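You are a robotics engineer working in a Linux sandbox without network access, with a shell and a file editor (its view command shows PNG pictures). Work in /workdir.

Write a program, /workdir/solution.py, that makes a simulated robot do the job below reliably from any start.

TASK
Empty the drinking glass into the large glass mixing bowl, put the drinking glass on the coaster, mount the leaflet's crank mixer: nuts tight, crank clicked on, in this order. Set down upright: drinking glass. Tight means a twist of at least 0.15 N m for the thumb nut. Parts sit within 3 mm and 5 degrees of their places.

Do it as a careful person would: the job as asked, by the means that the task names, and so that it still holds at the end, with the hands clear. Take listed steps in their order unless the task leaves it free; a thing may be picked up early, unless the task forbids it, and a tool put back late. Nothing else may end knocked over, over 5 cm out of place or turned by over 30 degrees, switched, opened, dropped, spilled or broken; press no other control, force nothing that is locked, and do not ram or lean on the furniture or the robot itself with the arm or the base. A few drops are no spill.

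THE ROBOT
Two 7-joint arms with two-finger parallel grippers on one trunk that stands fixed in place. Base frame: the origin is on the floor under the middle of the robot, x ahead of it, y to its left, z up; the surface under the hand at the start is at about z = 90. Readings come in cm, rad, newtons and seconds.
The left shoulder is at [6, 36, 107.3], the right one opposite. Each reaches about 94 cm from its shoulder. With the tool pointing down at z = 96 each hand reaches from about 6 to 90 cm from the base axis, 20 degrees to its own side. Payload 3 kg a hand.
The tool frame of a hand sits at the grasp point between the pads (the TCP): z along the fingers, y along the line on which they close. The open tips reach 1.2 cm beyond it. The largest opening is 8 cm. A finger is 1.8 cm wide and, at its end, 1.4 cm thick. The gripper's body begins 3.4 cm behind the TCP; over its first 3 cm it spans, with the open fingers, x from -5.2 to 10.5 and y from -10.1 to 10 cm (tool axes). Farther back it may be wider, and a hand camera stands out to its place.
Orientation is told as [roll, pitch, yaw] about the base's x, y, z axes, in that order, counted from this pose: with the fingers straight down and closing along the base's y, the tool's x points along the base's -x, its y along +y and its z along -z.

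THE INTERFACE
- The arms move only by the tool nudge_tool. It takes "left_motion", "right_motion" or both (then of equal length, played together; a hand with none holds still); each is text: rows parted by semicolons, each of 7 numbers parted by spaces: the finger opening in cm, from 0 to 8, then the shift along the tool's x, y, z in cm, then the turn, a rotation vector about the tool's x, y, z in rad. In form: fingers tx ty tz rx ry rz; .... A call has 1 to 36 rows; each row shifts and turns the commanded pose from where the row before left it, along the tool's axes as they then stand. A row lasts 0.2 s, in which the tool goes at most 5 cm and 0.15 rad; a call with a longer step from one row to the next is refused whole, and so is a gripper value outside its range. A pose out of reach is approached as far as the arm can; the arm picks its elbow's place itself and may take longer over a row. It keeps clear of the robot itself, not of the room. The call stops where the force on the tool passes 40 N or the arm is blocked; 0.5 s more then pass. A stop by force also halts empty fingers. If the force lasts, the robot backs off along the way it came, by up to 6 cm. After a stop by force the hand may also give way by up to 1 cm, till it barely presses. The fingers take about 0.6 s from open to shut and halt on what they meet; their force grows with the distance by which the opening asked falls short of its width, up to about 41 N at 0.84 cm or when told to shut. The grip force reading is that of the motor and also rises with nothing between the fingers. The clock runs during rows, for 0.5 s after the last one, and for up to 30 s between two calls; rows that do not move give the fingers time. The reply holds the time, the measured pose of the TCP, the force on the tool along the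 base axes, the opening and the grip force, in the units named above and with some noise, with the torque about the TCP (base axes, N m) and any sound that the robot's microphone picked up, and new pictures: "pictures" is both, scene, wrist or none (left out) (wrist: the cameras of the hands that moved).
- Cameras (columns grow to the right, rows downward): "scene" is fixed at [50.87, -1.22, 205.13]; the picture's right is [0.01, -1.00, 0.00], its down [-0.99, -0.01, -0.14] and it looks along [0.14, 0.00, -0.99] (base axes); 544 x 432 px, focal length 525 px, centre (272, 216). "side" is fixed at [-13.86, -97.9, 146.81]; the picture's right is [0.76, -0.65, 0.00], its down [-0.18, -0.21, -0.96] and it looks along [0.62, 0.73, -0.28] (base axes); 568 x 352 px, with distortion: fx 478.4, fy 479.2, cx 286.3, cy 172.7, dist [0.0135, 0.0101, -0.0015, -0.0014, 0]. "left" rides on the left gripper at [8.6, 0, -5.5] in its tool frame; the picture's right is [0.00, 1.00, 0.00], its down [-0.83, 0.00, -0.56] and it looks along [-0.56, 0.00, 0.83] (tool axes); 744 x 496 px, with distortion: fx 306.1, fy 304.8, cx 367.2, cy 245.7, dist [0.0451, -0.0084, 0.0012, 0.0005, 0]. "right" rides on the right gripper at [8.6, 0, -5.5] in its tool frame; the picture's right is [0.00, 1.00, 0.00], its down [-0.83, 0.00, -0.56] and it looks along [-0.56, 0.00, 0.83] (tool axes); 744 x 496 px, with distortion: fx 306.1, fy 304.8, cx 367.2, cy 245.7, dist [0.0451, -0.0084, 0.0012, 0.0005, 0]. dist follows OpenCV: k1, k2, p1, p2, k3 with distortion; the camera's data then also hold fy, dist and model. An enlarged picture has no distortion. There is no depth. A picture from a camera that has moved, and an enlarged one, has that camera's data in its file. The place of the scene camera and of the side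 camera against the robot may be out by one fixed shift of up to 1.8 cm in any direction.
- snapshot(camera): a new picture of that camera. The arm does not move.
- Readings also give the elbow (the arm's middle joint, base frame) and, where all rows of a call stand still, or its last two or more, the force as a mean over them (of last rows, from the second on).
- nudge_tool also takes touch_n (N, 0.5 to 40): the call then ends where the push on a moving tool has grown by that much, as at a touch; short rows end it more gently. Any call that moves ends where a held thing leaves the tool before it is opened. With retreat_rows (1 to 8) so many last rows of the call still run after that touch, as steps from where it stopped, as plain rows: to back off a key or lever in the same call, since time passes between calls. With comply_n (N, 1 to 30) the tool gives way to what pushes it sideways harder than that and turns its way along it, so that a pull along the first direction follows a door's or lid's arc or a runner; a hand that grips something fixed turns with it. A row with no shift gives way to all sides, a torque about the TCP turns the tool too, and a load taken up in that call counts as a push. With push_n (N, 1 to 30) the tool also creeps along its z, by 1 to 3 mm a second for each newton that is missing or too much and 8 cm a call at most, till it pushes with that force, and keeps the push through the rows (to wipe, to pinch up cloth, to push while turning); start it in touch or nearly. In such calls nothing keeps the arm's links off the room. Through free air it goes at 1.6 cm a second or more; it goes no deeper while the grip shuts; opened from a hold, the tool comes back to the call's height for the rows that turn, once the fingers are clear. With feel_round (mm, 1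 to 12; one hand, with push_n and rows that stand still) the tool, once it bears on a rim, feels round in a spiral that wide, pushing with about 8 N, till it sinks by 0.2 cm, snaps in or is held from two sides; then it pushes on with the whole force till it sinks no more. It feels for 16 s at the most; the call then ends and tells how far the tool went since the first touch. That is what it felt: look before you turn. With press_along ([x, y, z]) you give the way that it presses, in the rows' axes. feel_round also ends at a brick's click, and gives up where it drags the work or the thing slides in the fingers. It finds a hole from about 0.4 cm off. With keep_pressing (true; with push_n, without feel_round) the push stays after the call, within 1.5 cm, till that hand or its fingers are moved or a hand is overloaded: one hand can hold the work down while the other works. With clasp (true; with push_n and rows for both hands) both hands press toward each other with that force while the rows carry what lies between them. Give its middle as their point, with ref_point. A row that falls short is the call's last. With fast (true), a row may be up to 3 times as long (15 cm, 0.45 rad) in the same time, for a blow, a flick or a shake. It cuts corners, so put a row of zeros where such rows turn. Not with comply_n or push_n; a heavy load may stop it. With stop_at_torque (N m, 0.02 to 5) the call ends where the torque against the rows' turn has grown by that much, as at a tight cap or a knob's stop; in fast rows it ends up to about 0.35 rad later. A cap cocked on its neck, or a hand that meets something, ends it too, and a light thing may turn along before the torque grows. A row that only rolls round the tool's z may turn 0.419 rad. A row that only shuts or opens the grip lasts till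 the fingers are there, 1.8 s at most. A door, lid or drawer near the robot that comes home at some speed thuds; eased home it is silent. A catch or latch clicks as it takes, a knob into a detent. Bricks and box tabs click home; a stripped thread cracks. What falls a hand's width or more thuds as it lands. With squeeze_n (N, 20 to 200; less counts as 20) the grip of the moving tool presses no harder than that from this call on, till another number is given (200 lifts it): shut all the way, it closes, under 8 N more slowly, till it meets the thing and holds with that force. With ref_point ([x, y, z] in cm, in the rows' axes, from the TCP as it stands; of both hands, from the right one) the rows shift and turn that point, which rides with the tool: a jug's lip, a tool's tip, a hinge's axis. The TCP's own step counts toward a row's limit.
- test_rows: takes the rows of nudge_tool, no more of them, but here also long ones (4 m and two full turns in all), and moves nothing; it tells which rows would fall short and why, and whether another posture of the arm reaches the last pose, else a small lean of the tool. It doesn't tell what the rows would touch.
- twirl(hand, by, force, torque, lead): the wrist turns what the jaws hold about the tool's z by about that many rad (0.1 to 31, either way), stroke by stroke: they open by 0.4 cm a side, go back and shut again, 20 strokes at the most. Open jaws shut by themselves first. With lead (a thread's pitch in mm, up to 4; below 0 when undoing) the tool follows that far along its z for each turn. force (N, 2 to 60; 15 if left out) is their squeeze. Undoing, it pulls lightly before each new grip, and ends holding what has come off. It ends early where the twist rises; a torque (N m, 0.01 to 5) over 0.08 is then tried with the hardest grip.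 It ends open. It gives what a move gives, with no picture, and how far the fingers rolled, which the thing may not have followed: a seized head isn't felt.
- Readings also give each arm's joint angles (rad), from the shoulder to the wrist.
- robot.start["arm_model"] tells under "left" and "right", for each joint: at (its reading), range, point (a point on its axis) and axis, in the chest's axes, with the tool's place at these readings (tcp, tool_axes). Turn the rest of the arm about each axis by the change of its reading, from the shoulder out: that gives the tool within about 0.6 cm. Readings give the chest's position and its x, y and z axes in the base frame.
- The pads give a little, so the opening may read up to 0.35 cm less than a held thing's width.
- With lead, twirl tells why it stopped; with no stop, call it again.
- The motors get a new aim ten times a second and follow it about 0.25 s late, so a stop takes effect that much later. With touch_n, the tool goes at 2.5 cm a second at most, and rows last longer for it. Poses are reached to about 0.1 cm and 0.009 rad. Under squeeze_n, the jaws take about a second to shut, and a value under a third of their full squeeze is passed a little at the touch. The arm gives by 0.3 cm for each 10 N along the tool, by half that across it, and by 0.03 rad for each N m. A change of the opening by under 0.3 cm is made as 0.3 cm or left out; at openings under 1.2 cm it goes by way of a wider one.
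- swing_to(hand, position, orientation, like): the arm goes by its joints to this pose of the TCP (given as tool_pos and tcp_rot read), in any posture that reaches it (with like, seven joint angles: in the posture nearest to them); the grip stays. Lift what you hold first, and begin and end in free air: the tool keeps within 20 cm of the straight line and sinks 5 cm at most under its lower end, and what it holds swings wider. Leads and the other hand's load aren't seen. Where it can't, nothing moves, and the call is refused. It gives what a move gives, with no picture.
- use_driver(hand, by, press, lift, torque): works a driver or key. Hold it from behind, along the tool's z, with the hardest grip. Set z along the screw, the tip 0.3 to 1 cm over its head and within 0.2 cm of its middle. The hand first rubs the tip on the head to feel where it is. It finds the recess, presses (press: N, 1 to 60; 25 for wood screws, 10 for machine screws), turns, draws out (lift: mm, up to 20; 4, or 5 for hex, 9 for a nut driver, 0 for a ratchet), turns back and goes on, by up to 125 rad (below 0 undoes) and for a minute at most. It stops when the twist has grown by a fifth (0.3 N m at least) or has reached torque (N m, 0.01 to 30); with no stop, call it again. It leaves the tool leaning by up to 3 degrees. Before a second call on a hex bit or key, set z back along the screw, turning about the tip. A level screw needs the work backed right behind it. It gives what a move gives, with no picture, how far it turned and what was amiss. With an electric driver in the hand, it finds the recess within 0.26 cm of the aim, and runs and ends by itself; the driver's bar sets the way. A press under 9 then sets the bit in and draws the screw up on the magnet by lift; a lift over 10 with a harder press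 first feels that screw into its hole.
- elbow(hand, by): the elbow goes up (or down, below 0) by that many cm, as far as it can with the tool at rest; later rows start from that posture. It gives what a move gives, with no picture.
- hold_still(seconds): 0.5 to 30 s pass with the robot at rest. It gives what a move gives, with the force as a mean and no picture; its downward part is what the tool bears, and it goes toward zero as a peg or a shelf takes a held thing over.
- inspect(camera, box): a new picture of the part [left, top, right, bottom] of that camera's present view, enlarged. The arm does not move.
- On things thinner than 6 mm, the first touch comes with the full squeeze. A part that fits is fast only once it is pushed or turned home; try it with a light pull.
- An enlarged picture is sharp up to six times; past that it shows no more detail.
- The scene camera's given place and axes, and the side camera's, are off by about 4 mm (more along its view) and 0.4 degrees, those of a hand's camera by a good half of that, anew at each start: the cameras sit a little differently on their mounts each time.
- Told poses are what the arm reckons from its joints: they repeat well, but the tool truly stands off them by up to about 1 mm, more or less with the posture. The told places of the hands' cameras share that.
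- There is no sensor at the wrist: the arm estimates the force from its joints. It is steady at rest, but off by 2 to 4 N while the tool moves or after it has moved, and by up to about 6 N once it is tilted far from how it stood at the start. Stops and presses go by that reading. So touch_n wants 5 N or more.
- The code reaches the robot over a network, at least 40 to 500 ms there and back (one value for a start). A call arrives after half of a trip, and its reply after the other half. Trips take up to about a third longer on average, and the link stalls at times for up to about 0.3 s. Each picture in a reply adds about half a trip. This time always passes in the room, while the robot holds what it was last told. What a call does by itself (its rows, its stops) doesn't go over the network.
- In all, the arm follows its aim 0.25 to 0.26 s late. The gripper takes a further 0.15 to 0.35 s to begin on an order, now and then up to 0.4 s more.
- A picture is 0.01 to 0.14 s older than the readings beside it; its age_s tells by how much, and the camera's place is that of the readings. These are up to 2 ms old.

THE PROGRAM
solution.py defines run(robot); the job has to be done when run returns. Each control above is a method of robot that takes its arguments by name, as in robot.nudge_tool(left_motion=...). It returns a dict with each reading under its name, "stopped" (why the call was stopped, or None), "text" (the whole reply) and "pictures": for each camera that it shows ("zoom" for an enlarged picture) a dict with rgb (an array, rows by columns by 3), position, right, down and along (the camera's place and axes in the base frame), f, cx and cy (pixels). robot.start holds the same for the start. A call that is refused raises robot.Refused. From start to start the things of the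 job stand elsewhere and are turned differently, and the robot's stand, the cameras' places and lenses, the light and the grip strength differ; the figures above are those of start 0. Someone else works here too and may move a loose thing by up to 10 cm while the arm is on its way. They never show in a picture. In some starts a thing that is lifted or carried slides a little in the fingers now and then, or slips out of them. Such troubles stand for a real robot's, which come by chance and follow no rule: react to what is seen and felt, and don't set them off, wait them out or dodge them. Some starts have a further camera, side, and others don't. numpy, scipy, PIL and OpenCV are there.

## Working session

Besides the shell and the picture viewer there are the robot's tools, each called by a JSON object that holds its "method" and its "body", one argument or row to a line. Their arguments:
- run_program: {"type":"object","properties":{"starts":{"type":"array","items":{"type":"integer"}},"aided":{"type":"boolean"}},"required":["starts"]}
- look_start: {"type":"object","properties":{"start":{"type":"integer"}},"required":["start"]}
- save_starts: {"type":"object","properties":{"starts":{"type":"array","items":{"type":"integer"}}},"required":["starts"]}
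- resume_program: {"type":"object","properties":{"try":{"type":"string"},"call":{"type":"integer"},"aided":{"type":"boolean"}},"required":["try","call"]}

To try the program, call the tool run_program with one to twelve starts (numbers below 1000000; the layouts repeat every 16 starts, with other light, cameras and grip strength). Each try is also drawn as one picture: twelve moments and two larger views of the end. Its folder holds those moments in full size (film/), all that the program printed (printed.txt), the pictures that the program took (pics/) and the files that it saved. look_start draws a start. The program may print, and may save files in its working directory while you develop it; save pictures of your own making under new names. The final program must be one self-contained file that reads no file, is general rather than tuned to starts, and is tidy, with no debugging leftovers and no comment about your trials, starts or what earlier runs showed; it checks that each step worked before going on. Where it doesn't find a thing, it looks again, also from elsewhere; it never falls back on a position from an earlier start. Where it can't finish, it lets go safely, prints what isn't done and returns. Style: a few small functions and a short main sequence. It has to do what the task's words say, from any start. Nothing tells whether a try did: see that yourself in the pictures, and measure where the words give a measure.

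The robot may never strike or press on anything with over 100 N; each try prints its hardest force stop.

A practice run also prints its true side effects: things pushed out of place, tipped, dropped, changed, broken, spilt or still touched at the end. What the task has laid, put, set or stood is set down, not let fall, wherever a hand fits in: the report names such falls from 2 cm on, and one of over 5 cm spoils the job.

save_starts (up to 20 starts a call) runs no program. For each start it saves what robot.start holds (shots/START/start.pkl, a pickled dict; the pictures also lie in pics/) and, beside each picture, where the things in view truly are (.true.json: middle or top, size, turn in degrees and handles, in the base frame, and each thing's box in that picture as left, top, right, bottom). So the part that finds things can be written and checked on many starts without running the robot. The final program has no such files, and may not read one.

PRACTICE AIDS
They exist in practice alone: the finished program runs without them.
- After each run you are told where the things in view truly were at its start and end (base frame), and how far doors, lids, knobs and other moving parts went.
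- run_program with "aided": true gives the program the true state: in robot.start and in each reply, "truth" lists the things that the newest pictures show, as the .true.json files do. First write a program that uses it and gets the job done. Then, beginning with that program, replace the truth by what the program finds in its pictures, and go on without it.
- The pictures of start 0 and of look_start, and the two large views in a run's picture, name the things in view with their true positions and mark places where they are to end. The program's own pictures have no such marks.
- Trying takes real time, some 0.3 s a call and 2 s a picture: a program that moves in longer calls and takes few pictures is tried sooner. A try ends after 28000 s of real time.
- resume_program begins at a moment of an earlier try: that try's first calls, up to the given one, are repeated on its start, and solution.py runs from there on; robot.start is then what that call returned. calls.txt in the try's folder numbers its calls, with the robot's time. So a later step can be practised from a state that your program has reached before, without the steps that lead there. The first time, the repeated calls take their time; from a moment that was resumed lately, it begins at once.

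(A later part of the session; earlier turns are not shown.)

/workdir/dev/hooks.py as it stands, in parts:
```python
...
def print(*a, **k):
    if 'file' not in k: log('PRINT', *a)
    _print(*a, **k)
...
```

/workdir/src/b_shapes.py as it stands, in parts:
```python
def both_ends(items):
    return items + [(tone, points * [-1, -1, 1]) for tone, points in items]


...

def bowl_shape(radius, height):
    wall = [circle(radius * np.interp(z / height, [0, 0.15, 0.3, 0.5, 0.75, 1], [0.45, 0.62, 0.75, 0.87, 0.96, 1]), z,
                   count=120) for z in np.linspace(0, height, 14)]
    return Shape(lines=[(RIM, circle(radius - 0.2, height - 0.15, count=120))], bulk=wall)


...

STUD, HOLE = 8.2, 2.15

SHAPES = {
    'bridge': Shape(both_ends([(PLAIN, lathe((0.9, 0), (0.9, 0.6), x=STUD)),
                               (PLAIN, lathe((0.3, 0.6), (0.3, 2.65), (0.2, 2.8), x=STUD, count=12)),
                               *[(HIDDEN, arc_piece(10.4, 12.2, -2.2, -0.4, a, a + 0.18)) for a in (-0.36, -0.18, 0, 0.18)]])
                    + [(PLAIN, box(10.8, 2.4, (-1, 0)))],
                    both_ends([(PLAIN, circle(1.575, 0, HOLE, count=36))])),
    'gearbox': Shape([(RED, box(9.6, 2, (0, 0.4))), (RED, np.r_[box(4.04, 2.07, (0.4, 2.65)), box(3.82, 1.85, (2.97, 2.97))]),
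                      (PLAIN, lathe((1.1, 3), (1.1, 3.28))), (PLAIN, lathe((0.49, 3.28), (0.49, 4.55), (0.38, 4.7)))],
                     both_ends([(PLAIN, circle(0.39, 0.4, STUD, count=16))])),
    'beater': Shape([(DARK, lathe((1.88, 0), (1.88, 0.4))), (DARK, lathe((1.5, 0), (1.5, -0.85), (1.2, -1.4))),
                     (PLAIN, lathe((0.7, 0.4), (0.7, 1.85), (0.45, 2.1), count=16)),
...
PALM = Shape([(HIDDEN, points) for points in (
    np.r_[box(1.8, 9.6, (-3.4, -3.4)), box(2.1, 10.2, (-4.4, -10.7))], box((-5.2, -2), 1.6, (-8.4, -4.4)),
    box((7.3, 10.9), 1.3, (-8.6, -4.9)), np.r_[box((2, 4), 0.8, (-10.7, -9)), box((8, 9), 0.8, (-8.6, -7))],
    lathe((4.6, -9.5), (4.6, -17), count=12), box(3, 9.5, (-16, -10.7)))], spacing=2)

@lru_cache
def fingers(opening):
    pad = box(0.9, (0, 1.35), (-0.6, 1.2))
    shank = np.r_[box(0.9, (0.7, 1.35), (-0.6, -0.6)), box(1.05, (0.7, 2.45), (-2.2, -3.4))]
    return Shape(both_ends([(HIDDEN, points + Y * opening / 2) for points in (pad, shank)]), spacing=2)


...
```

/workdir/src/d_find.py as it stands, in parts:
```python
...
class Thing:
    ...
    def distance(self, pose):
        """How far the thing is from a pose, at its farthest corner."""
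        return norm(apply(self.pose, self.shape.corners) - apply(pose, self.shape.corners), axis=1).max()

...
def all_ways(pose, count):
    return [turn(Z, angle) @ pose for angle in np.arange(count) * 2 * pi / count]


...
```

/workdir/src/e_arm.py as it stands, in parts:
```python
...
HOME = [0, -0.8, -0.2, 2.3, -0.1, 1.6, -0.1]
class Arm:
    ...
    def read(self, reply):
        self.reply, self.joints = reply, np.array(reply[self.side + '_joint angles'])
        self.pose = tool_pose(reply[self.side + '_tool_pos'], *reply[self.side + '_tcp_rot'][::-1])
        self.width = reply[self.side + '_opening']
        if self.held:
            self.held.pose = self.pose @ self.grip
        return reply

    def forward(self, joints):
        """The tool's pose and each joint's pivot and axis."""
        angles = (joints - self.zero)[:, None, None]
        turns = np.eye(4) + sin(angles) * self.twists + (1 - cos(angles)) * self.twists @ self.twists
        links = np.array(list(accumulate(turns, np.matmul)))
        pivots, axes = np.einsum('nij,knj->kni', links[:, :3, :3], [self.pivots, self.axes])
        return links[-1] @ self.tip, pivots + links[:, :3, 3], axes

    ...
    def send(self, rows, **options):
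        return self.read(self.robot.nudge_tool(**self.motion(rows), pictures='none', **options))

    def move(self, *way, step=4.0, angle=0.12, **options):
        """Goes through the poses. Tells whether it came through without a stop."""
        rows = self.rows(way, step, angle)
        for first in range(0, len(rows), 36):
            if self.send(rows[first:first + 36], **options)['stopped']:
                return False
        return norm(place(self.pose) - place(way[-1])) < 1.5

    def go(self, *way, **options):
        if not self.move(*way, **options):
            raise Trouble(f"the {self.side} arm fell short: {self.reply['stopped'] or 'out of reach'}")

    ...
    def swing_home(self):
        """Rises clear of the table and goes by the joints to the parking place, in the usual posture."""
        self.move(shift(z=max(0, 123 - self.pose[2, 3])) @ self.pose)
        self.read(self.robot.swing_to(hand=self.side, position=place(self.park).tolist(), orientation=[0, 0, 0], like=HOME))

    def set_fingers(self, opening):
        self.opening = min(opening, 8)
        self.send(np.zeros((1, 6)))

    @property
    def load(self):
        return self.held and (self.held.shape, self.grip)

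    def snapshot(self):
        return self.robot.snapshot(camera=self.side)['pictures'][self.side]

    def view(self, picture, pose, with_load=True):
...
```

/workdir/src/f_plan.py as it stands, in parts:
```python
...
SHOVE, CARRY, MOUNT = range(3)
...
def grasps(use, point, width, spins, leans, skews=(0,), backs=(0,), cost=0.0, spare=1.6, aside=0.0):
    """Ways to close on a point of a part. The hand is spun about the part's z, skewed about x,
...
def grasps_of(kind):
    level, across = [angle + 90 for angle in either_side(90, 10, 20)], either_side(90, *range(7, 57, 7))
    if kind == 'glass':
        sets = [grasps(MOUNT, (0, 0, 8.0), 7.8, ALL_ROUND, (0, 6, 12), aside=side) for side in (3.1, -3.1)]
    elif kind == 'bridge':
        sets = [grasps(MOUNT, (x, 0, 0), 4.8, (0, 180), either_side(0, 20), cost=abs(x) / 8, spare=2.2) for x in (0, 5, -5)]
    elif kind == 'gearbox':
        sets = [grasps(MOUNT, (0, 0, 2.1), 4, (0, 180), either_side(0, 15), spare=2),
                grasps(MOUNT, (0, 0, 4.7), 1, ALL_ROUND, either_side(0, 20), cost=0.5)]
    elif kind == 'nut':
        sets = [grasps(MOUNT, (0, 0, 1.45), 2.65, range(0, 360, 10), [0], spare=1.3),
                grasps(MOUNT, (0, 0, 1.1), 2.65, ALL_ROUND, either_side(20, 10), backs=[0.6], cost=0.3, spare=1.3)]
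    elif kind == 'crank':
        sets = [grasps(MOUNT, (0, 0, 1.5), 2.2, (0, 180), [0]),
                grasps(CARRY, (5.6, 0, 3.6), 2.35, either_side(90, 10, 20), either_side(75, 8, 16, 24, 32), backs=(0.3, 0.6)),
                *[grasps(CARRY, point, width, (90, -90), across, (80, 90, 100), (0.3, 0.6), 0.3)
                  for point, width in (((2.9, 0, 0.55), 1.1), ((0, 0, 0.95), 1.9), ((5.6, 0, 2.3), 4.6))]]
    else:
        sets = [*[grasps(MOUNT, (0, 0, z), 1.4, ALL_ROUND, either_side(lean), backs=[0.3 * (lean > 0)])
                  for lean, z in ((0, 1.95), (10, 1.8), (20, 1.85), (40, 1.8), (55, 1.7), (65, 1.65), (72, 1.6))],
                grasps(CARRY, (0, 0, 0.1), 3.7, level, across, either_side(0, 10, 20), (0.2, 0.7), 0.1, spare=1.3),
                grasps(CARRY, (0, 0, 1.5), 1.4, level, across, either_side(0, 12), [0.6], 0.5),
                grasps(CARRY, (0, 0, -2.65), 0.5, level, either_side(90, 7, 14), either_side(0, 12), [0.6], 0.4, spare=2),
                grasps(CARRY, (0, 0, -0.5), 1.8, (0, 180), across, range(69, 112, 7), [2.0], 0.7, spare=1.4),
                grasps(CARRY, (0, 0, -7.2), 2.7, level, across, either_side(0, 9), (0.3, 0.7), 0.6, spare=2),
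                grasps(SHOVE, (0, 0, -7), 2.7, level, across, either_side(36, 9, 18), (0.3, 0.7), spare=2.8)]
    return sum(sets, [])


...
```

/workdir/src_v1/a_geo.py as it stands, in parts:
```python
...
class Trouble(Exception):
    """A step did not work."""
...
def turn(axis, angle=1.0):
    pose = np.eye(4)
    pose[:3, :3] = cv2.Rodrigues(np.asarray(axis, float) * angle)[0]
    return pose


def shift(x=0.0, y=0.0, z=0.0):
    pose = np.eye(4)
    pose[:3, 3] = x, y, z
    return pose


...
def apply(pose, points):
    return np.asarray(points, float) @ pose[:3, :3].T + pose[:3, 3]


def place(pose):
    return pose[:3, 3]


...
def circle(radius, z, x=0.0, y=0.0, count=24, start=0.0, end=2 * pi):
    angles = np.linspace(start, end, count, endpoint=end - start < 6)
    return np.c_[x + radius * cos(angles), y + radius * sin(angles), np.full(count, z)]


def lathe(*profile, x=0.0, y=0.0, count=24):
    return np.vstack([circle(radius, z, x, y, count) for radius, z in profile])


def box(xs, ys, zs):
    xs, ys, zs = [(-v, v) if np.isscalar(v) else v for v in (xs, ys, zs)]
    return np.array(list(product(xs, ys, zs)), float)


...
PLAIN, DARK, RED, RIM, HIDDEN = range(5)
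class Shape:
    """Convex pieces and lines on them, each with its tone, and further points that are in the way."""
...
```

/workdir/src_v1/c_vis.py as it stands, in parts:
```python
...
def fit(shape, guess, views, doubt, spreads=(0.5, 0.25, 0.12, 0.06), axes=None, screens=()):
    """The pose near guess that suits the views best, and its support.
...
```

```bash
cd /workdir && ls runs | tail -12; cat dev/lg.sh; cat dev/pl3.py; cat dev/t1.py; cat dev/t2.py; cat dev/rep.py; cat dev/lib.py
```

```text
014_start3
015_start12
016_start0
016_start2
016_start5
016_start9
017_start9
018_start3
019_start0
019_start2
019_start5
019_start9
#!/bin/bash
# lg.sh run [from] [to]: compact log
f=$(ls -d /workdir/runs/$1*)/log.txt
awk -v a=${2:-0} -v b=${3:-9999} '{n=substr($1,2)+0; if ($1 ~ /^\[/ && n>=a && n<=b) print}' $f | grep -v '] survey' | sed -E 's/ +/ /g; s/\[ /[/g; s/; the commanded pose.*//; s/nudge_tool //; s/true yaw/ty/; s/stopped in row/r/; s/ \((left|right) hand\)//; s/np.float64//g; s/hand out of reach, approached as far as the arm can/OOR/; s/\{.touch_n.: 6\} //; s/the torque grew by the amount asked/TORQUE/' | cut -c1-${W:-170}
from pl1 import *
def make(n):
    c = Cell(Fake(n)); c.arms = parked(n); c.things, c.clutter, c.places = scene(n)
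    return c
def skew(g): return np.degrees(np.arcsin(abs(g.pose[2, 1])))
if __name__ == '__main__':
  for n in map(int, sys.argv[1:]):
    c = make(n); out = []
    for kind in ('glass', 'bridge', 'beater', 'beater', 'gearbox', 'nut', 'nut', 'crank'):
        loose = [p for p in c.all(kind) if not p.base]; t0 = time.time()
        try:
            part, plan = c.plan(loose); txt = gd(c.room(part), part, plan) + f' m{plan.grasp.use} sk{skew(plan.grasp):.0f}' + (f' PUSH{plan.push.round(0)}' if plan.push is not None else '')
        except Trouble: part, txt = loose[0], 'NONE'
        seat = c.seats(kind)[0]; part.pose, part.base = seat.base.pose @ seat.poses[0], seat.base
        if kind in ('beater', 'crank') or 'g1.' not in txt or ' m2' not in txt: out.append(f'{kind[:3]}: {txt} {time.time() - t0:.0f}s')
    print(n, ' | '.join(out), flush=True)
from pl3 import *
import collections
for kind in ('beater','crank','nut','gearbox','bridge'):
    sh = SHAPES[kind]; D = collections.defaultdict(list)
    for g in grasps_of(kind)[::3]:
        d = min(fingers(g.opening).distance(apply(inv(g.pose @ shift(z=-b)), sh.edges[:, :3]), 1) for b in (0, 1, 2))
        p = PALM.distance(apply(inv(g.pose), sh.edges[:, :3]), 1)
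        lean = round(np.degrees(np.arccos(-g.pose[2,2]))) if g.use == MOUNT else 0
        D[g.use, g.width, lean].append(min(d, p))
    for k, v in D.items(): print(kind, k, len(v), np.percentile(v, [0, 25, 50, 75, 100]).round(2))
from pl3 import *
for n in map(int, sys.argv[1:]):
    c = make(n)
    for kind in ('glass', 'bridge', 'beater'):
        loose = [p for p in c.all(kind) if not p.base]
        part, plan = c.plan(loose)
        seat = c.seats(kind)[0]; part.pose, part.base = seat.base.pose @ seat.poses[0], seat.base
    bowl = c.all('bowl')[0]; P = bowl.pose
    for r in (4.2, 8):
      for a in (120, 150, 180, 210, 240, 270, 300):
        c.relocate(bowl, shift(r * cos(radians(a)), r * sin(radians(a))) @ P); t0 = time.time()
        try:
            part, plan = c.plan(c.all('beater', True)); txt = gd(c.room(part), part, plan) + f' m{plan.grasp.use} sk{skew(plan.grasp):.0f}' + (f' PUSH{plan.push.round(0)}' if plan.push is not None else '')
        except Trouble: txt = 'NONE'
        print(n, r, a, txt, f'{time.time() - t0:.0f}s', flush=True)
"""Replay harness: views and logged estimates of earlier runs."""
from lib import *
import re
MID = {'glass': (0, 0, 5.4), 'bowl': (0, 0, 5.15), 'coaster': (0, 0, .3), 'bridge': (0, 0, .3), 'beater': (0, 0, -3.8), 'gearbox': (0, 0, 2.35), 'nut': (0, 0, .8), 'crank': (2.85, 0, 2.3)}
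def vec(s): return np.array([float(v) for v in s.split()])
class Run:
    def __init__(s, name):
        s.dir = glob.glob(f'/workdir/runs/{name}')[0]; s.shots = shots(name); s.rec = []
        s.C = {a['side']: a['correction'] for a in pickle.load(open(s.dir + '/state_01.pkl', 'rb'))['arms']}
        for l in open(s.dir + '/log.txt'):
            m = re.match(r'\[(\d+)\]\s+(held|meas) (\w+) (.*) at \[(.*?)\] yaw (\S+) tilt (\S+) ERR \[(.*?)\] true yaw (\S+)', l)
            if m:
                at, err, yaw, ty = vec(m[5]), vec(m[8]), float(m[6]), float(m[9])
                n = re.search(r' n(\d) ', m[4]); w = re.search(r' w (\S+)', m[4])
                P = shift(*at) @ turn(Z, radians(yaw)) @ shift(*-np.array(MID[m[3]]))
                T = shift(*at - err) @ turn(Z, radians(yaw + (ty - yaw + 90) % 180 - 90)) @ shift(*-np.array(MID[m[3]]))
                s.rec.append(dict(call=int(m[1]), how=m[2], kind=m[3], est=P, true=T, err=err, n=int(n[1]) if n else 1, w=float(w[1]) if w else None))
    def view(s, call, w=4.0, load=True):
        f = s.shots[call]; p = load_pic(f); T = tool_of(p); side = 'left' if 'left' in os.path.basename(f) else 'right'
        held = [r for r in s.rec if r['call'] == call and r['how'] == 'held']
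        sc = [(fingers(round(held[0]['w'] if held else w, 1)), T)] + [(SHAPES[r['kind']], r['est']) for r in held if load and r['kind'] != 'beater']
        v = View(p, T @ s.C[side] @ inv(T), sc); v.tool = T; return v
    def views(s, r, w=4.0):
        calls = sorted(c for c in s.shots if c <= r['call'])[-r['n']:]
        return [s.view(c, w, r['how'] != 'held') for c in calls]
load_pic = load
import glob, json, os, sys, time, pickle
SRC = ''.join(open(f).read() for f in sorted(glob.glob('/workdir/src/[a-z]_*.py')))
exec(compile(SRC, 'solution', 'exec'))
np.set_printoptions(precision=3, suppress=True, linewidth=200)
def load(path):
    path = path.replace('.png', '').replace('.json', '')
    p = json.load(open(path + '.json'))
    p = {k: (np.array(v, float) if isinstance(v, list) else v) for k, v in p.items()}
    p['rgb'] = cv2.imread(path + '.png')[:, :, ::-1].copy()
    return p
def save(name, *ims, cols=None):
    cols = cols or len(ims)
    ims = [np.dstack([i] * 3) if i.ndim == 2 else i for i in ims]
    rows = [ims[i:i + cols] for i in range(0, len(ims), cols)]
    out = []
    for r in rows:
        h = max(i.shape[0] for i in r)
        out.append(np.hstack([np.pad(i, ((0, h - i.shape[0]), (0, 0), (0, 0))) for i in r]))
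    w = max(i.shape[1] for i in out)
    cv2.imwrite('/workdir/pics/' + name + '.png', np.vstack([np.pad(i, ((0, 0), (0, w - i.shape[1]), (0, 0))) for i in out])[:, :, ::-1].astype(np.uint8))
def rundir(s): return glob.glob(f'/workdir/runs/00[56]_start{s}')[0]
def truth(s): return json.load(open(rundir(s) + '/truth.json'))
def rgb_of(view): return (np.exp(view.image) - 16).clip(0, 255).astype(np.uint8)
def overlay(view, items, k=1, im=None, spread=0.06, crop=None, hidden=False):
    if im is None: im = cv2.resize(rgb_of(view), None, fx=k, fy=k, interpolation=cv2.INTER_CUBIC)
    allp = []
    for shape, pose in items:
        m = match_edges(shape, pose, view, spread)
        if hidden:
            for u in (view.project(apply(pose, shape.cloud)) + .5) * k - .5: cv2.circle(im, tuple((u * 16).astype(int)), 10, (0, 200, 255), -1, cv2.LINE_AA, 4)
        if not len(m): continue
        uv = (view.project(m[:, :3]) + .5) * k - .5; allp.append(uv)
        for u, r in zip(uv, m):
            ok = r[7] * np.exp(-.5 * (r[6] / max(spread, .08)) ** 2) > .4
            cv2.circle(im, tuple((u * 16).astype(int)), 14, (0, 255, 0) if ok else (255, 0, 255), -1, cv2.LINE_AA, 4)
    if crop and allp:
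        u = np.vstack(allp); a = np.maximum(u.min(0) - crop, 0).astype(int); b = (u.max(0) + crop).astype(int)
        im = im[a[1]:b[1], a[0]:b[0]]
    return im
def fitto(im, w, h):
    k = min(w / im.shape[1], h / im.shape[0]); im = cv2.resize(im, None, fx=k, fy=k, interpolation=cv2.INTER_AREA)[:h, :w]
    return np.pad(im, ((0, h - im.shape[0]), (0, w - im.shape[1]), (0, 0)))
def mount_of(pic, tool):
    return inv(tool) @ View(pic).camera
def describe(T):
    return f"{place(T).round(2)} yaw {np.degrees(heading(T[:3,0])):.1f} z {T[:3,2].round(3)}"
CAM = np.eye(4); CAM[:3] = np.transpose([[0, 1, 0], unit(np.array([-0.827, 0, -0.562])), unit(np.array([-0.562, 0, 0.827])), [8.555, 0, -5.405]])
def tool_of(pic): return View(pic).camera @ inv(CAM)
def calib(pics, B=np.eye(4)):
    V = [View(p, B @ inv(tool_of(p))) for p in pics]
    A, sc = max([fit(OPEN_PADS, shift(*V[0].camera[:3, 2] * d), V, [.5] * 3 + [.003] * 3, (.5, .25, .12, .06, .03), shift(*V[0].eye)) for d in (0, -.5, .5, -1, 1)], key=lambda f: f[1])
    return inv(A) @ B, sc
def view_of(pic, C, g=8):
    T = tool_of(pic); return View(pic, T @ C @ inv(T), [(fingers(g), T)])
_cache = {}
def dataset(s):
    """survey views and zoom views of a layout"""
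    if s in _cache: return _cache[s]
    fs = sorted(glob.glob(rundir(s) + '/pics/*.png'))[5:]
    sv, zv = [], []
    B = {k[1]: about(place(M), turn(x[3:6])) for k, (M, x) in pickle.load(open('/workdir/dev/cal1.pkl', 'rb')).items() if k[0] == s and os.environ.get('ROT')}
    C = {side: calib([load(f) for f in fs if side in os.path.basename(f)], B.get(side, np.eye(4)))[0] for side in ('left', 'right')}
    for f in fs:
        b = os.path.basename(f)
        if 'left' in b: side = 'left'
        if 'right' in b: side = 'right'
        (zv if 'zoom' in b else sv).append(view_of(load(f), C[side]))
    _cache.clear(); _cache[s] = sv, zv
    return sv, zv
def shots(run):
    """call number -> picture file"""
    d = glob.glob(f'/workdir/runs/{run}*')[0]
    calls = [int(l.split()[0]) for l in open(d + '/calls.txt') if l.split()[-1] in ('snapshot', 'inspect')]
    fs = [f for f in sorted(glob.glob(d + '/pics/*.png'), key=lambda f: int(os.path.basename(f).split('_')[0])) if not os.path.basename(f).startswith('000')]
    return dict(zip(calls[::-1], fs[::-1]))
```

```bash
cd /workdir && cat dev/t4.py dev/t5.py; cat dev/mont.py
```

```text
from rep import *
def gear(rounded, wh, ws=1):
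    house = np.r_[box(4.04, 2.07, (0.4, 2.6)), box(3.97, 2.0, (2.82, 2.82)), box(3.8, 1.83, (2.95, 2.95)), box(3.6, 1.63, (2.97, 2.97))] if rounded else np.r_[box(4.04, 2.07, (0.4, 2.65)), box(3.82, 1.85, (2.97, 2.97))]
    return Shape([(RED, box(9.6, 2, (0, 0.4))), (RED, house), (PLAIN, lathe((1.1, 3), (1.1, 3.28))), *[(PLAIN, lathe((0.49, 3.28), (0.49, 4.55), (0.38, 4.7)))] * ws],
                 both_ends([(PLAIN, circle(0.39, 0.4, STUD, count=16))]) * wh)
V = {'old': gear(0, 1), 'h5': gear(0, 5), 'r1': gear(1, 1), 'r5': gear(1, 5), 'r5s3': gear(1, 5, 3)}
rng = np.random.default_rng(0); E = {k: [] for k in V}
for name in sys.argv[1:]:
    R = Run(name); last = None
    for r in R.rec:
        if r['kind'] != 'gearbox' or r['how'] != 'meas' or r['call'] > 830: continue
        if last is not None and name[-1] in '92' and r['call'] > 452 and r['call'] - last < 60: continue
        last = r['call']; vs = R.views(r); T = shift(.07, 0, .03) @ r['true']; out = []
        G = [T @ shift(dx, rng.normal() * .1, rng.normal() * .04) for dx in (-.25, .25)]
        for k, sh in V.items():
            fs = [fit(sh, g, vs, [.6, .6, .08, .004, .004, .1]) for g in G]
            es = [(inv(T) @ P)[:3, 3] for P, _ in fs]; E[k] += es; e = max(es, key=norm)
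            out.append(f'{k} {e[0]:+.2f} {e[1]:+.2f} {e[2]:+.2f} s{min(s for _, s in fs):.2f}')
        print(name[-2:], r['call'], r['n'], ' | '.join(out), flush=True)
for k in V: print(k, np.sqrt((np.array(E[k]) ** 2).mean(0)), abs(np.array(E[k])).max(0))
from rep import *
def bridge(ws):
    return Shape(both_ends([(PLAIN, lathe((0.9, 0), (0.9, 0.6), x=STUD)), *[(PLAIN, lathe((0.3, 0.6), (0.3, 2.65), (0.2, 2.8), x=STUD, count=12))] * ws,
                               *[(HIDDEN, arc_piece(10.4, 12.2, -2.2, -0.4, a, a + 0.18)) for a in (-0.36, -0.18, 0, 0.18)]])
                    + [(PLAIN, box(10.8, 2.4, (-1, 0)))], both_ends([(PLAIN, circle(1.575, 0, HOLE, count=36))]))
V = {k: bridge(k) for k in (1, 4, 10)}; ims = []
for name, call, ok in (('019_start0', 679, 696), ('019_start0', 691, 696), ('019_start0', 791, 796), ('019_start2', 276, 281), ('019_start5', 273, 278), ('019_start5', 716, 733), ('019_start5', 728, 733), ('019_start9', 433, 651), ('019_start9', 445, 651), ('019_start9', 526, 651), ('019_start9', 646, 651)):
    R = Run(name); r = next(r for r in R.rec if r['call'] == call and r['kind'] == 'gearbox'); vs = R.views(r)
    nut = next(q for q in R.rec if q['call'] == ok and q['kind'] == 'nut'); held = next(q for q in R.rec if q['call'] == call and q['kind'] == 'nut')
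    want = place(nut['true']) + held['err']
    G = shift(*place(r['est'])[:2], 101.35) @ turn(Z, heading(r['est'][:3, 0])); out = []
    stud = lambda P: min([apply(P, (x, 0, 0)) for x in (STUD, -STUD)], key=lambda p: norm(p - want))
    for k, sh in V.items():
        P, s = fit(sh, G, vs, [.6, .6, .08, .004, .004, .1], screens=[(SHAPES['gearbox'], G @ shift(z=.68))])
        out.append(f'{k}: {(stud(P) - want)[:2].round(2)} s{s:.2f}')
    print(name[-2:], call, 'gear', (stud(r['est']) - want)[:2].round(2), ' '.join(out), flush=True)
    v = vs[-1]; v.screens.append((SHAPES['gearbox'], G @ shift(z=.68))); im = overlay(v, [(sh, P)], k=4); u = (v.project(stud(P)[None] + 2 * Z)[0] * 4).astype(int); ims.append(im[u[1] - 200:u[1] + 200, u[0] - 200:u[0] + 200])
save('m', *ims, cols=4)
import sys
sys.path.insert(0, '/workdir/dev')
from lib import *
# mont.py cols scale run/n[mhfr][:c] ... : overlays (or raw pictures) of these calls
cols, k = int(sys.argv[1]), float(sys.argv[2]); ims = []
for a in sys.argv[3:]:
    if '/' in a: run, a = a.split('/'); d = glob.glob(f'/workdir/runs/{run}')[0]
    a, *crop = a.split(':')
    if a[-1] == 'r': fs = [shots(run)[int(a[:-1])]]
    else: fs = sorted(glob.glob(f'{d}/ov_{int(a.rstrip("mhf")):03d}_{a[-1] if a[-1] in "mhf" else ""}*.jpg'))
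    im = cv2.imread(fs[0])
    if crop: im = cv2.resize(im[200:448, 186:558], None, fx=2, fy=2, interpolation=cv2.INTER_CUBIC)
    cv2.putText(im, run[-2:] + '/' + a, (8, 480), 0, .8, (0, 255, 255), 2)
    ims.append(cv2.resize(im, (int(744 * k), int(496 * k)), interpolation=cv2.INTER_AREA))
while len(ims) % cols: ims.append(ims[0] * 0)
cv2.imwrite('/workdir/pics/m.png', np.vstack([np.hstack(ims[i:i + cols]) for i in range(0, len(ims), cols)]))
```

```bash
cd /workdir && grep -n "==== step" runs/019_start5/log.txt | cut -c1-100; W=150 dev/lg.sh 019_start5 860 1130 | grep -v "  held\|  meas" | head -120; grep -h -o "commanded pose[^']*" runs/019_start*/log.txt | sort | uniq -c
```

```text
1:[0] ==== step 0 pour clock 0 real 0
13:[48] ==== step 1 mount glass clock 111.6 real 205
21:[60] ==== step 2 mount bridge clock 128.4 real 241
39:[90] ==== step 3 mount beater clock 178.0 real 279
65:[161] ==== step 4 mount beater clock 288.4 real 417
98:[221] ==== step 5 mount gearbox clock 387.6 real 651
117:[251] ==== step 6 mount nut clock 436.0 real 743
135:[281] ==== step 7 screw clock 479.4 real 818
316:[690] ==== step 8 mount nut clock 1053.1 real 2067
344:[736] ==== step 9 screw clock 1122.7 real 2232
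378:[806] ==== step 10 centre clock 1262.7 real 2577
390:[829] ==== step 11 mount crank clock 1303.7 real 2664
522:    _dump(cell, k); log('==== step', k, step.__name__, *details, 'clock', _S['clock'], 'real %.0
[862] lower crank on table [33.17 -14.5 91.82] lean 7 yaw -102
[864] held crank [0.68, 0.69, 0.72] 0.72 slid 0.01 w 1.87 at [35.07 -12.07 93.19] yaw 78.3 tilt 90.7 ERR [-0.03 0.03 -0.11] ty 78.0 tilt 88
[869] held crank [0.7, 0.71, 0.73] 0.73 slid 0.01 w 1.87 at [35.06 -11.92 91.05] yaw 78.3 tilt 90.8 ERR [-0.04 -0.02 -0.15] ty 78.0 tilt 88
[869] lowered True off [0.02 0.1 -0.15] dist 0.19 q [-0.18 -0.56 1.01 2.89 0.93 0.66 1.79]
[872] meas crank [0.71] n1 moved 0.47 at [34.82 -11.72 91.09] yaw 77.7 tilt 89.1 ERR [-0.08 0.08 -0.11] ty 77.0 tilt 82
[872] put -> False
[881] planned in 7 s
[881] approach crank left w 2.35 use 1 [36.67 -9.31 91.42] lean 2 yaw -12 None
[884] meas crank [0.59] n1 moved 0.32 at [34.93 -11.81 90.96] yaw 77.9 tilt 89.8 ERR [0.03 -0.01 -0.24] ty 77.0 tilt 82
[884] TROUBLE in approach the way to the crank is blocked [0.59]
[884] PRINT the way to the crank is blocked
[884] LETGO
[926] test right hand would fall short: row 13 (row 13: the arm would meet the other arm; short by 3.5 cm and 0.0 rad; no clear posture reaches the la
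[927] planned in 12 s
[927] approach crank left w 1.1 use 1 [33.23 -11.38 91.55] lean 2 yaw -102 None
[930] meas crank [0.63] n1 moved 0.37 at [34.87 -11.93 91.11] yaw 75.6 tilt 87.6 ERR [-0.03 -0.13 -0.09] ty 77.0 tilt 82
[933] meas crank [0.65] n2 moved 0.11 at [34.87 -11.89 91.17] yaw 75.6 tilt 86.3 ERR [-0.03 -0.09 -0.03] ty 77.0 tilt 82
[934] at [33.14 -11.44 91.67] lean 4 yaw -104 q [0.67 0.21 0.39 2.27 -0.19 0.62 -0.62]
[936] meas crank [0.71] n1 moved 0.14 at [34.8 -11.92 91.23] yaw 74.7 tilt 86.8 ERR [-0. -0.12 0.03] ty 76.0 tilt 86
[936] closed 1.16 38.9
[938] held crank [0.77, 0.77, 0.79] 0.79 slid 0.01 w 1.16 at [34.91 -11.91 109.93] yaw 74.8 tilt 86.9 ERR [0.01 -0.11 0.03] ty 76.0 tilt 86
[947] lower crank on table [37.81 -22.86 91.67] lean 4 yaw -134
[949] held crank [0.71, 0.71, 0.73] 0.73 slid 0.01 w 1.16 at [39.07 -24.09 93.24] yaw 44.8 tilt 87.0 ERR [-0.03 -0.09 0.04] ty 46.0 tilt 86
[953] left [37.77, -22.87, 91.71] F [-0.3, -0.4, 0.3] op 1.16 ["r 13: TOUCH
[954] held crank [0.68, 0.68, 0.7] 0.7 slid 0.01 w 1.16 at [38.97 -24.12 91.24] yaw 44.8 tilt 86.7 ERR [-0.03 -0.02 0.04] ty 46.0 tilt 86
[954] lowered True off [-0.02 -0.01 0.02] dist 0.07 q [0.74 0.53 0.38 1.79 -0.26 0.79 -1.1 ]
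[957] meas crank [0.7] n1 moved 0.16 at [38.95 -24.04 91.17] yaw 45.1 tilt 85.4 ERR [-0.05 -0.14 -0.03] ty 46.0 tilt 82
[957] put -> False
[961] planned in 1 s
[961] approach crank left w 2.35 use 1 [41.95 -23.13 91.8 ] lean 18 yaw 135 None
[965] meas crank [0.62] n1 moved 0.29 at [38.84 -23.89 91.22] yaw 45.2 tilt 82.5 ERR [-0.16 0.01 0.02] ty 46.0 tilt 82
[968] meas crank [0.64] n2 moved 0.18 at [38.93 -23.98 91.32] yaw 45.0 tilt 81.8 ERR [-0.07 -0.08 0.12] ty 46.0 tilt 82
[969] at [41.98 -23.01 91.84] lean 15 yaw 134 q [0.88 0.76 0.16 1.3 0.01 1.32 -2.93]
[971] meas crank [0.64] n1 moved 0.15 at [38.84 -23.94 91.31] yaw 44.7 tilt 82.1 ERR [-0.06 -0.04 0.11] ty 45.0 tilt 82
[971] closed 2.28 39.1
[973] held crank [0.57, 0.61, 0.62] 0.62 slid 0.07 w 2.28 at [38.92 -23.93 110.16] yaw 44.7 tilt 82.2 ERR [-0.08 -0.03 0.06] ty 45.0 tilt 82
[975] test right hand would fall short: row 2, 3, 4, 5, 6, 7, 8, 9, 10, 11, 12, 13 (row 2: the arm would meet the other arm; short by 8.2 cm and 0.367
[976] test right hand would fall short: row 2, 3, 4, 5, 6, 7, 8, 9, 10, 11, 12, 13, 14 (row 2: the arm would meet the other arm; short by 8.2 cm and 0
[977] test right hand would fall short: row 3, 4, 5, 6, 7, 8, 9, 10, 11, 12, 13, 14 (row 3: the arm would meet the other arm; short by 11.8 cm and 1.0
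[978] test right hand would fall short: row 3, 4, 5, 6, 7, 8, 9, 10, 11, 12, 13, 14, 15, 16 (row 3: the arm would meet the other arm; short by 11.8 cm
[980] lower crank on table [40.07 -21.31 93.92] lean 67 yaw 151
[982] held crank [0.61, 0.62, 0.63] 0.63 slid 0.02 w 2.28 at [39.09 -24. 94.28] yaw 60.0 tilt 0.1 ERR [-0.11 0. -0.02] ty 60.0 tilt 0
[987] held crank [0.63, 0.63, 0.63] 0.63 slid 0.02 w 2.28 at [38.98 -23.99 92.27] yaw 60.1 tilt 0.3 ERR [-0.12 0.01 -0.03] ty 60.0 tilt 1
[987] lowered True off [-0.01 -0.01 -0.02] dist 0.05 q [1.16 0.39 -0.06 2.07 -2.2 0.66 -0.55]
[990] meas crank [0.7] n1 moved 0.12 at [38.96 -24.01 92.25] yaw 59.3 tilt 0.9 ERR [-0.14 -0.01 -0.05] ty 60.0 tilt 0
[990] put -> False
[994] planned in 0 s
[994] approach crank right w 2.2 use 2 [37.52 -26.46 91.43] lean 1 yaw 59 None
[997] meas crank [0.7] n1 moved 0.29 at [39.19 -23.92 92.29] yaw 60.0 tilt 1.0 ERR [0.09 0.08 -0.01] ty 60.0 tilt 0
[1000] meas crank [0.7] n2 moved 0.01 at [39.2 -23.92 92.29] yaw 60.1 tilt 1.1 ERR [0.1 0.08 -0.01] ty 60.0 tilt 0
[1001] at [37.81 -26.42 91.44] lean 1 yaw 60 q [0.68 -0.4 -0.47 2.93 -0.3 0.58 -0.56]
[1003] meas crank [0.61] n1 moved 0.19 at [39.34 -23.8 92.28] yaw 60.0 tilt 1.5 ERR [0.24 0.2 -0.02] ty 60.0 tilt 0
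[1003] closed 2.14 39.0
[1005] held crank [0.6, 0.6, 0.59] 0.6 slid 0.01 w 2.14 at [39.31 -23.76 111.17] yaw 60.0 tilt 1.4 ERR [0.21 0.14 -0.03] ty 60.0 tilt 0
[1007] lower crank on gearbox [53.11 -0.98 107.73] lean 0 yaw 91
[1009] held crank [0.58, 0.6, 0.62] 0.62 slid 0.01 w 2.14 at [49.61 2. 110.2 ] yaw 90.6 tilt 0.1 ERR [0.11 0.3 -0. ] ty 91.0 tilt 2
[1011] held crank [0.55, 0.56, 0.58] 0.58 slid 0.00 w 2.14 at [56.6 2.04 110.25] yaw 90.6 tilt 0.3 ERR [-0. 0.24 0.05] ty 91.0 tilt 2
[1013] held crank [0.58, 0.59, 0.62] 0.62 slid 0.01 w 2.14 at [53.06 2.06 110.17] yaw 90.1 tilt 0.5 ERR [0.06 0.26 -0.03] ty 90.0 tilt 1
[1013] meas gearbox [0.64] n3 moved 0.13 at [53.18 -0.71 104.46] yaw -89.3 tilt 0.2 ERR [0.08 0.09 0.16] ty -89.0 tilt 0
[1017] right [53.12, -0.79, 107.85] F [-0.8, -0.6, 2.1] op 2.14 ["r 10: TOUCH
[1018] held crank [0.59, 0.59, 0.63] 0.63 slid 0.01 w 2.14 at [53.11 2.26 108.62] yaw 90.5 tilt 0.3 ERR [0.11 0.26 0.02] ty 91.0 tilt 2
[1018] lowered True off [-0.03 0.12 0.11] dist 0.17 q [0.92 0.12 -0.29 1.9 0.04 1.13 -0.97]
[1019] right {'push_n': 15} [53.14, -0.82, 106.87] F [-1.9, 1.8, 15.2] op 2.14 []
[1020] right {'push_n': 30} [53.13, -0.78, 106.67] F [-4.4, -0.9, 29.1] op 2.14 ['heard: snap']
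[1022] TROUBLE in go the right arm fell short: out of reach [0.59, 0.59, 0.63]
[1022] PRINT the right arm fell short: out of reach
[1022] LETGO
[1056] planned in 0 s
[1056] approach crank right w 2.2 use 2 [53.15 -0.58 106.64] lean 1 yaw -89 None
[1059] meas crank [0.63] n1 moved 0.32 at [53.09 1.99 107.63] yaw 90.7 tilt 1.1 ERR [-0.11 -0.01 -0.07] ty 91.0 tilt 0
[1062] meas crank [0.68] n2 moved 0.11 at [53.08 2.04 107.7 ] yaw 90.9 tilt 1.0 ERR [-0.12 0.04 0. ] ty 91.0 tilt 0
[1063] at [53.2 -0.82 106.83] lean 1 yaw -89 q [-1.27 -1.07 1.42 1.84 1.06 1.56 1.54]
[1065] meas crank [0.66] n1 moved 0.19 at [53.02 2.03 107.73] yaw 90.2 tilt 0.9 ERR [-0.08 0.03 0.03] ty 91.0 tilt 0
[1065] closed 2.14 38.5
[1067] held crank [0.65, 0.66, 0.66] 0.66 slid 0.01 w 2.14 at [52.93 2. 111.16] yaw 90.2 tilt 1.0 ERR [-0.17 0.1 0.06] ty 91.0 tilt 0
[1069] lower crank on gearbox [53.35 -0.74 107.66] lean 0 yaw -89
[1071] held crank [0.66, 0.67, 0.67] 0.67 slid 0.01 w 2.14 at [56.61 2.25 110.17] yaw 90.7 tilt 0.1 ERR [-0.09 0.05 0.07] ty 91.0 tilt 1
[1073] held crank [0.65, 0.65, 0.64] 0.65 slid 0.00 w 2.14 at [49.63 2. 110.23] yaw 90.7 tilt 0.1 ERR [-0.17 0. 0.03] ty 91.0 tilt 1
[1075] held crank [0.65, 0.66, 0.65] 0.66 slid 0.01 w 2.14 at [53.07 2.2 110.31] yaw 90.8 tilt 0.5 ERR [-0.13 0.1 0.11] ty 91.0 tilt 1
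[1075] TROUBLE in measure the gearbox is not where it was [0.08]
[1075] PRINT the gearbox is not where it was
[1075] LETGO
[1077] held crank [0.66, 0.66, 0.66] 0.66 slid 0.01 w 2.14 at [53.09 2.16 110.28] yaw 90.7 tilt 0.5 ERR [-0.11 0.06 0.08] ty 91.0 tilt 1
[1107] lower crank on gearbox [52.99 -0.69 107.67] lean 1 yaw 91
[1109] held crank [0.21, 0.25, 0.29] 0.76 slid 1.71 w 2.07 at [48.98 -3.4 110.1 ] yaw -102.7 tilt 1.5 ERR [0.18 0.1 0. ] ty -102.0 tilt 2
[1111] held crank [0.74, 0.75, 0.77] 0.77 slid 0.03 w 2.07 at [56.52 -2.72 110.22] yaw -89.8 tilt 0.2 ERR [0.12 0.08 0.02] ty -90.0 tilt 1
[1113] held crank [0.75, 0.75, 0.76] 0.76 slid 0.01 w 2.07 at [53.28 -3.62 110.21] yaw -89.0 tilt 0.1 ERR [0.18 0.08 0.01] ty -89.0 tilt 1
[1113] TROUBLE in measure the gearbox is not where it was [0.22]
[1113] PRINT the gearbox is not where it was
[1113] LETGO
[1115] held crank [0.76, 0.76, 0.76] 0.76 slid 0.01 w 2.07 at [53.28 -3.62 110.22] yaw -89.0 tilt 0.2 ERR [0.18 0.08 0.02] ty -89.0 tilt 1
      7 commanded pose is now the me
      5 commanded pose is now the mea
     58 commanded pose now lies on the row
```

```bash
cd /workdir && cp -r src src_019 && python - <<'EOF'
import re
def sub(f, a, b, n=1):
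    s = open(f).read(); assert s.count(a) >= 1, (f, a); open(f, 'w').write(s.replace(a, b) if n == 0 else s.replace(a, b, n))
B, E, F, G, H = ['src/' + n + '.py' for n in ('b_shapes', 'e_arm', 'f_plan', 'g_job', 'h_main')]
# shapes
sub(B, '''(PLAIN, lathe((0.3, 0.6), (0.3, 2.65), (0.2, 2.8), x=STUD, count=12)),''', '''*[(PLAIN, lathe((0.3, 0.6), (0.3, 2.65), (0.2, 2.8), x=STUD, count=12))] * 6,''')
sub(B, '''    'gearbox': Shape([(RED, box(9.6, 2, (0, 0.4))), (RED, np.r_[box(4.04, 2.07, (0.4, 2.65)), box(3.82, 1.85, (2.97, 2.97))]),
''', '''    'gearbox': Shape([(RED, box(9.6, 2, (0, 0.4))),
                      (RED, np.vstack([box(4.04 - inset, 2.07 - inset, (0.4, z))
                                       for inset, z in ((0, 2.6), (0.07, 2.82), (0.24, 2.95), (0.44, 2.97))])),
''')
sub(B, "both_ends([(PLAIN, circle(0.39, 0.4, STUD, count=16))])),", "both_ends([(PLAIN, circle(0.39, 0.4, STUD, count=16))]) * 5),")
sub(B, "STUD, HOLE = 8.2, 2.15\n\nSHAPES", "STUD, HOLE = 8.2, 2.15\n\n# Small features that matter are listed several times, to weigh more in a fit.\nSHAPES")
sub(B, '''def bowl_shape(radius, height):
    wall = [circle(radius * np.interp(z / height, [0, 0.15, 0.3, 0.5, 0.75, 1], [0.45, 0.62, 0.75, 0.87, 0.96, 1]), z,
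                   count=120) for z in np.linspace(0, height, 14)]
''', '''def bowl_shape(radius, height):
    wall = [circle(radius * np.interp(z / height, [0, 0.15, 0.3, 0.5, 0.75, 1], [0.45, 0.62, 0.75, 0.87, 0.96, 1]), z,
                   count=120) for z in np.linspace(0, height, 14)]
''')
# arm
sub(E, '''    def go(self, *way, **options):
        if not self.move(*way, **options):
''', '''    def go(self, *way, **options):
        if not self.move(*way, **options) and (self.reply['stopped'] or not self.move(way[-1], **options)):
''')
sub(E, '''        self.move(shift(z=max(0, 123 - self.pose[2, 3])) @ self.pose)
        self.read(self.robot.swing_to(hand=self.side, position=place(self.park).tolist(), orientation=[0, 0, 0], like=HOME))
''', '''        self.move(shift(z=max(0, 123 - self.pose[2, 3])) @ self.pose)
        if self.pose[2, 3] < 117:
            raise Trouble(f'the {self.side} arm cannot rise')
        self.read(self.robot.swing_to(hand=self.side, position=place(self.park).tolist(), orientation=[0, 0, 0], like=HOME))

    def spare_roll(self):
        """How far the wrist can still roll back and on about the tool's z."""
        tool, _, axes = self.forward(self.joints)
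        return np.sort((self.limits[6] + [0.15, -0.15] - self.joints[6]) * np.sign(axes[6] @ tool[:3, 2]))

    def roll(self, angle, step=0.4, sink=0.0, **options):
        count = int(abs(angle) / step) + 1
        return self.send([(0, 0, sink, 0, 0, 0)] + [(0, 0, 0, 0, 0, angle / count)] * count, **options)
''')
# grasps
sub(F, '''@lru_cache
def grasps_of(kind):''', '''def spares(shape, grasp):
    """Whether the open hand comes to a grasp without touching the part."""
    points = apply(inv(grasp.pose), shape.edges[::2, :3])
    return fingers(grasp.opening).distance(np.vstack([points, points + Z, points + 2 * Z]), 1) > 0.22 < PALM.distance(points, 1)


@lru_cache
def grasps_of(kind):''')
sub(F, '''    elif kind == 'bridge':
''', '''    elif kind == 'bowl':
        sets = [[grasp._replace(pose=spin @ grasp.pose) for spin in all_ways(shift(), 24)
                 for grasp in grasps(MOUNT, (0, 11.1, 9.6), 0.5, [0], [0], [-8], spare=3)]]
        sets.append([grasp._replace(pose=grasp.pose @ turn(Z, pi)) for grasp in sets[0]])
    elif kind == 'bridge':
''')
sub(F, "(40, 1.8), (55, 1.7), (65, 1.65), (72, 1.6))", "(40, 1.9), (55, 1.82), (65, 1.77), (72, 1.72))")
sub(F, "grasps(CARRY, (0, 0, 1.5), 1.4,", "grasps(CARRY, (0, 0, 1.75), 1.4,")
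sub(F, "range(69, 112, 7), [2.0], 0.7", "range(69, 112, 7), [2.25], 0.7")
sub(F, "    return sum(sets, [])\n", "    return [grasp for grasp in sum(sets, []) if grasp.use == MOUNT or spares(SHAPES[kind], grasp)]\n")
EOF
sed -n 1,60p dev/pl1.py; OMP_NUM_THREADS=1 python - <<'EOF'
import sys; sys.path.insert(0,'/workdir/dev')
from pl3 import *
import collections
for kind in ('beater','crank','bowl'):
    t0=time.time(); G=grasps_of(kind); print(kind, len(G), time.time()-t0, collections.Counter((g.use,g.width) for g in G))
g=grasps_of('bowl')[0]; print(g.pose)
print(min(fingers(g.opening).distance(apply(inv(g.pose), SHAPES['bowl'].cloud), 2) for g in grasps_of('bowl')))
EOF
```

```text
from lib import *
class Fake:
    def __init__(s, n): s.start = pickle.load(open(f'/workdir/shots/{n}/start.pkl', 'rb'))
    def test_rows(s, **k): return {'text': ''}
def parked(n):
    arms = [Arm(Fake(n), side) for side in ('left', 'right')]
    for a in arms:
        for P in between(a.pose, a.park, 5, .2): a.joints = a.solve(P, a.joints)
        a.pose = a.park
    return arms
def scene(n):
    th = [Thing(*t) for t in pickle.load(open(f'/workdir/dev/things{n}.pkl', 'rb'))]
    for t in th: t.settle(th)
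    f = f'/workdir/dev/clutter{n}.pkl'
    if not os.path.exists(f): pickle.dump(find_clutter(dataset(n)[0], th), open(f, 'wb'))
    return th, *pickle.load(open(f, 'rb'))
def gd(room, part, r):
    if not r: return 'NONE'
    g = r.grasp; T = part.pose @ g.pose
    return f"{r.arm.side[0]} w{g.width} c{g.cost:.1f} t{np.degrees(np.arccos(-T[2,2])):.0f} y{np.degrees(heading(-T[:3,0])):.0f} g{room.hand_gap(T, g.opening):.1f}"
beater 10946 7.259599685668945 Counter({(0, 2.7): 5767, (1, 3.7): 2764, (1, 2.7): 1573, (2, 1.4): 312, (1, 1.8): 276, (1, 1.4): 182, (1, 0.5): 72})
crank 1260 0.6943538188934326 Counter({(1, 4.6): 362, (1, 1.9): 360, (1, 2.35): 348, (1, 1.1): 188, (2, 2.2): 2})
bowl 48 0.0028569698333740234 Counter({(2, 0.5): 48})
[[-1.     0.     0.     0.   ]
 [-0.     0.99  -0.139 11.1  ]
 [-0.    -0.139 -0.99   9.6  ]
 [ 0.     0.     0.     1.   ]]
1.5503407500495712
```

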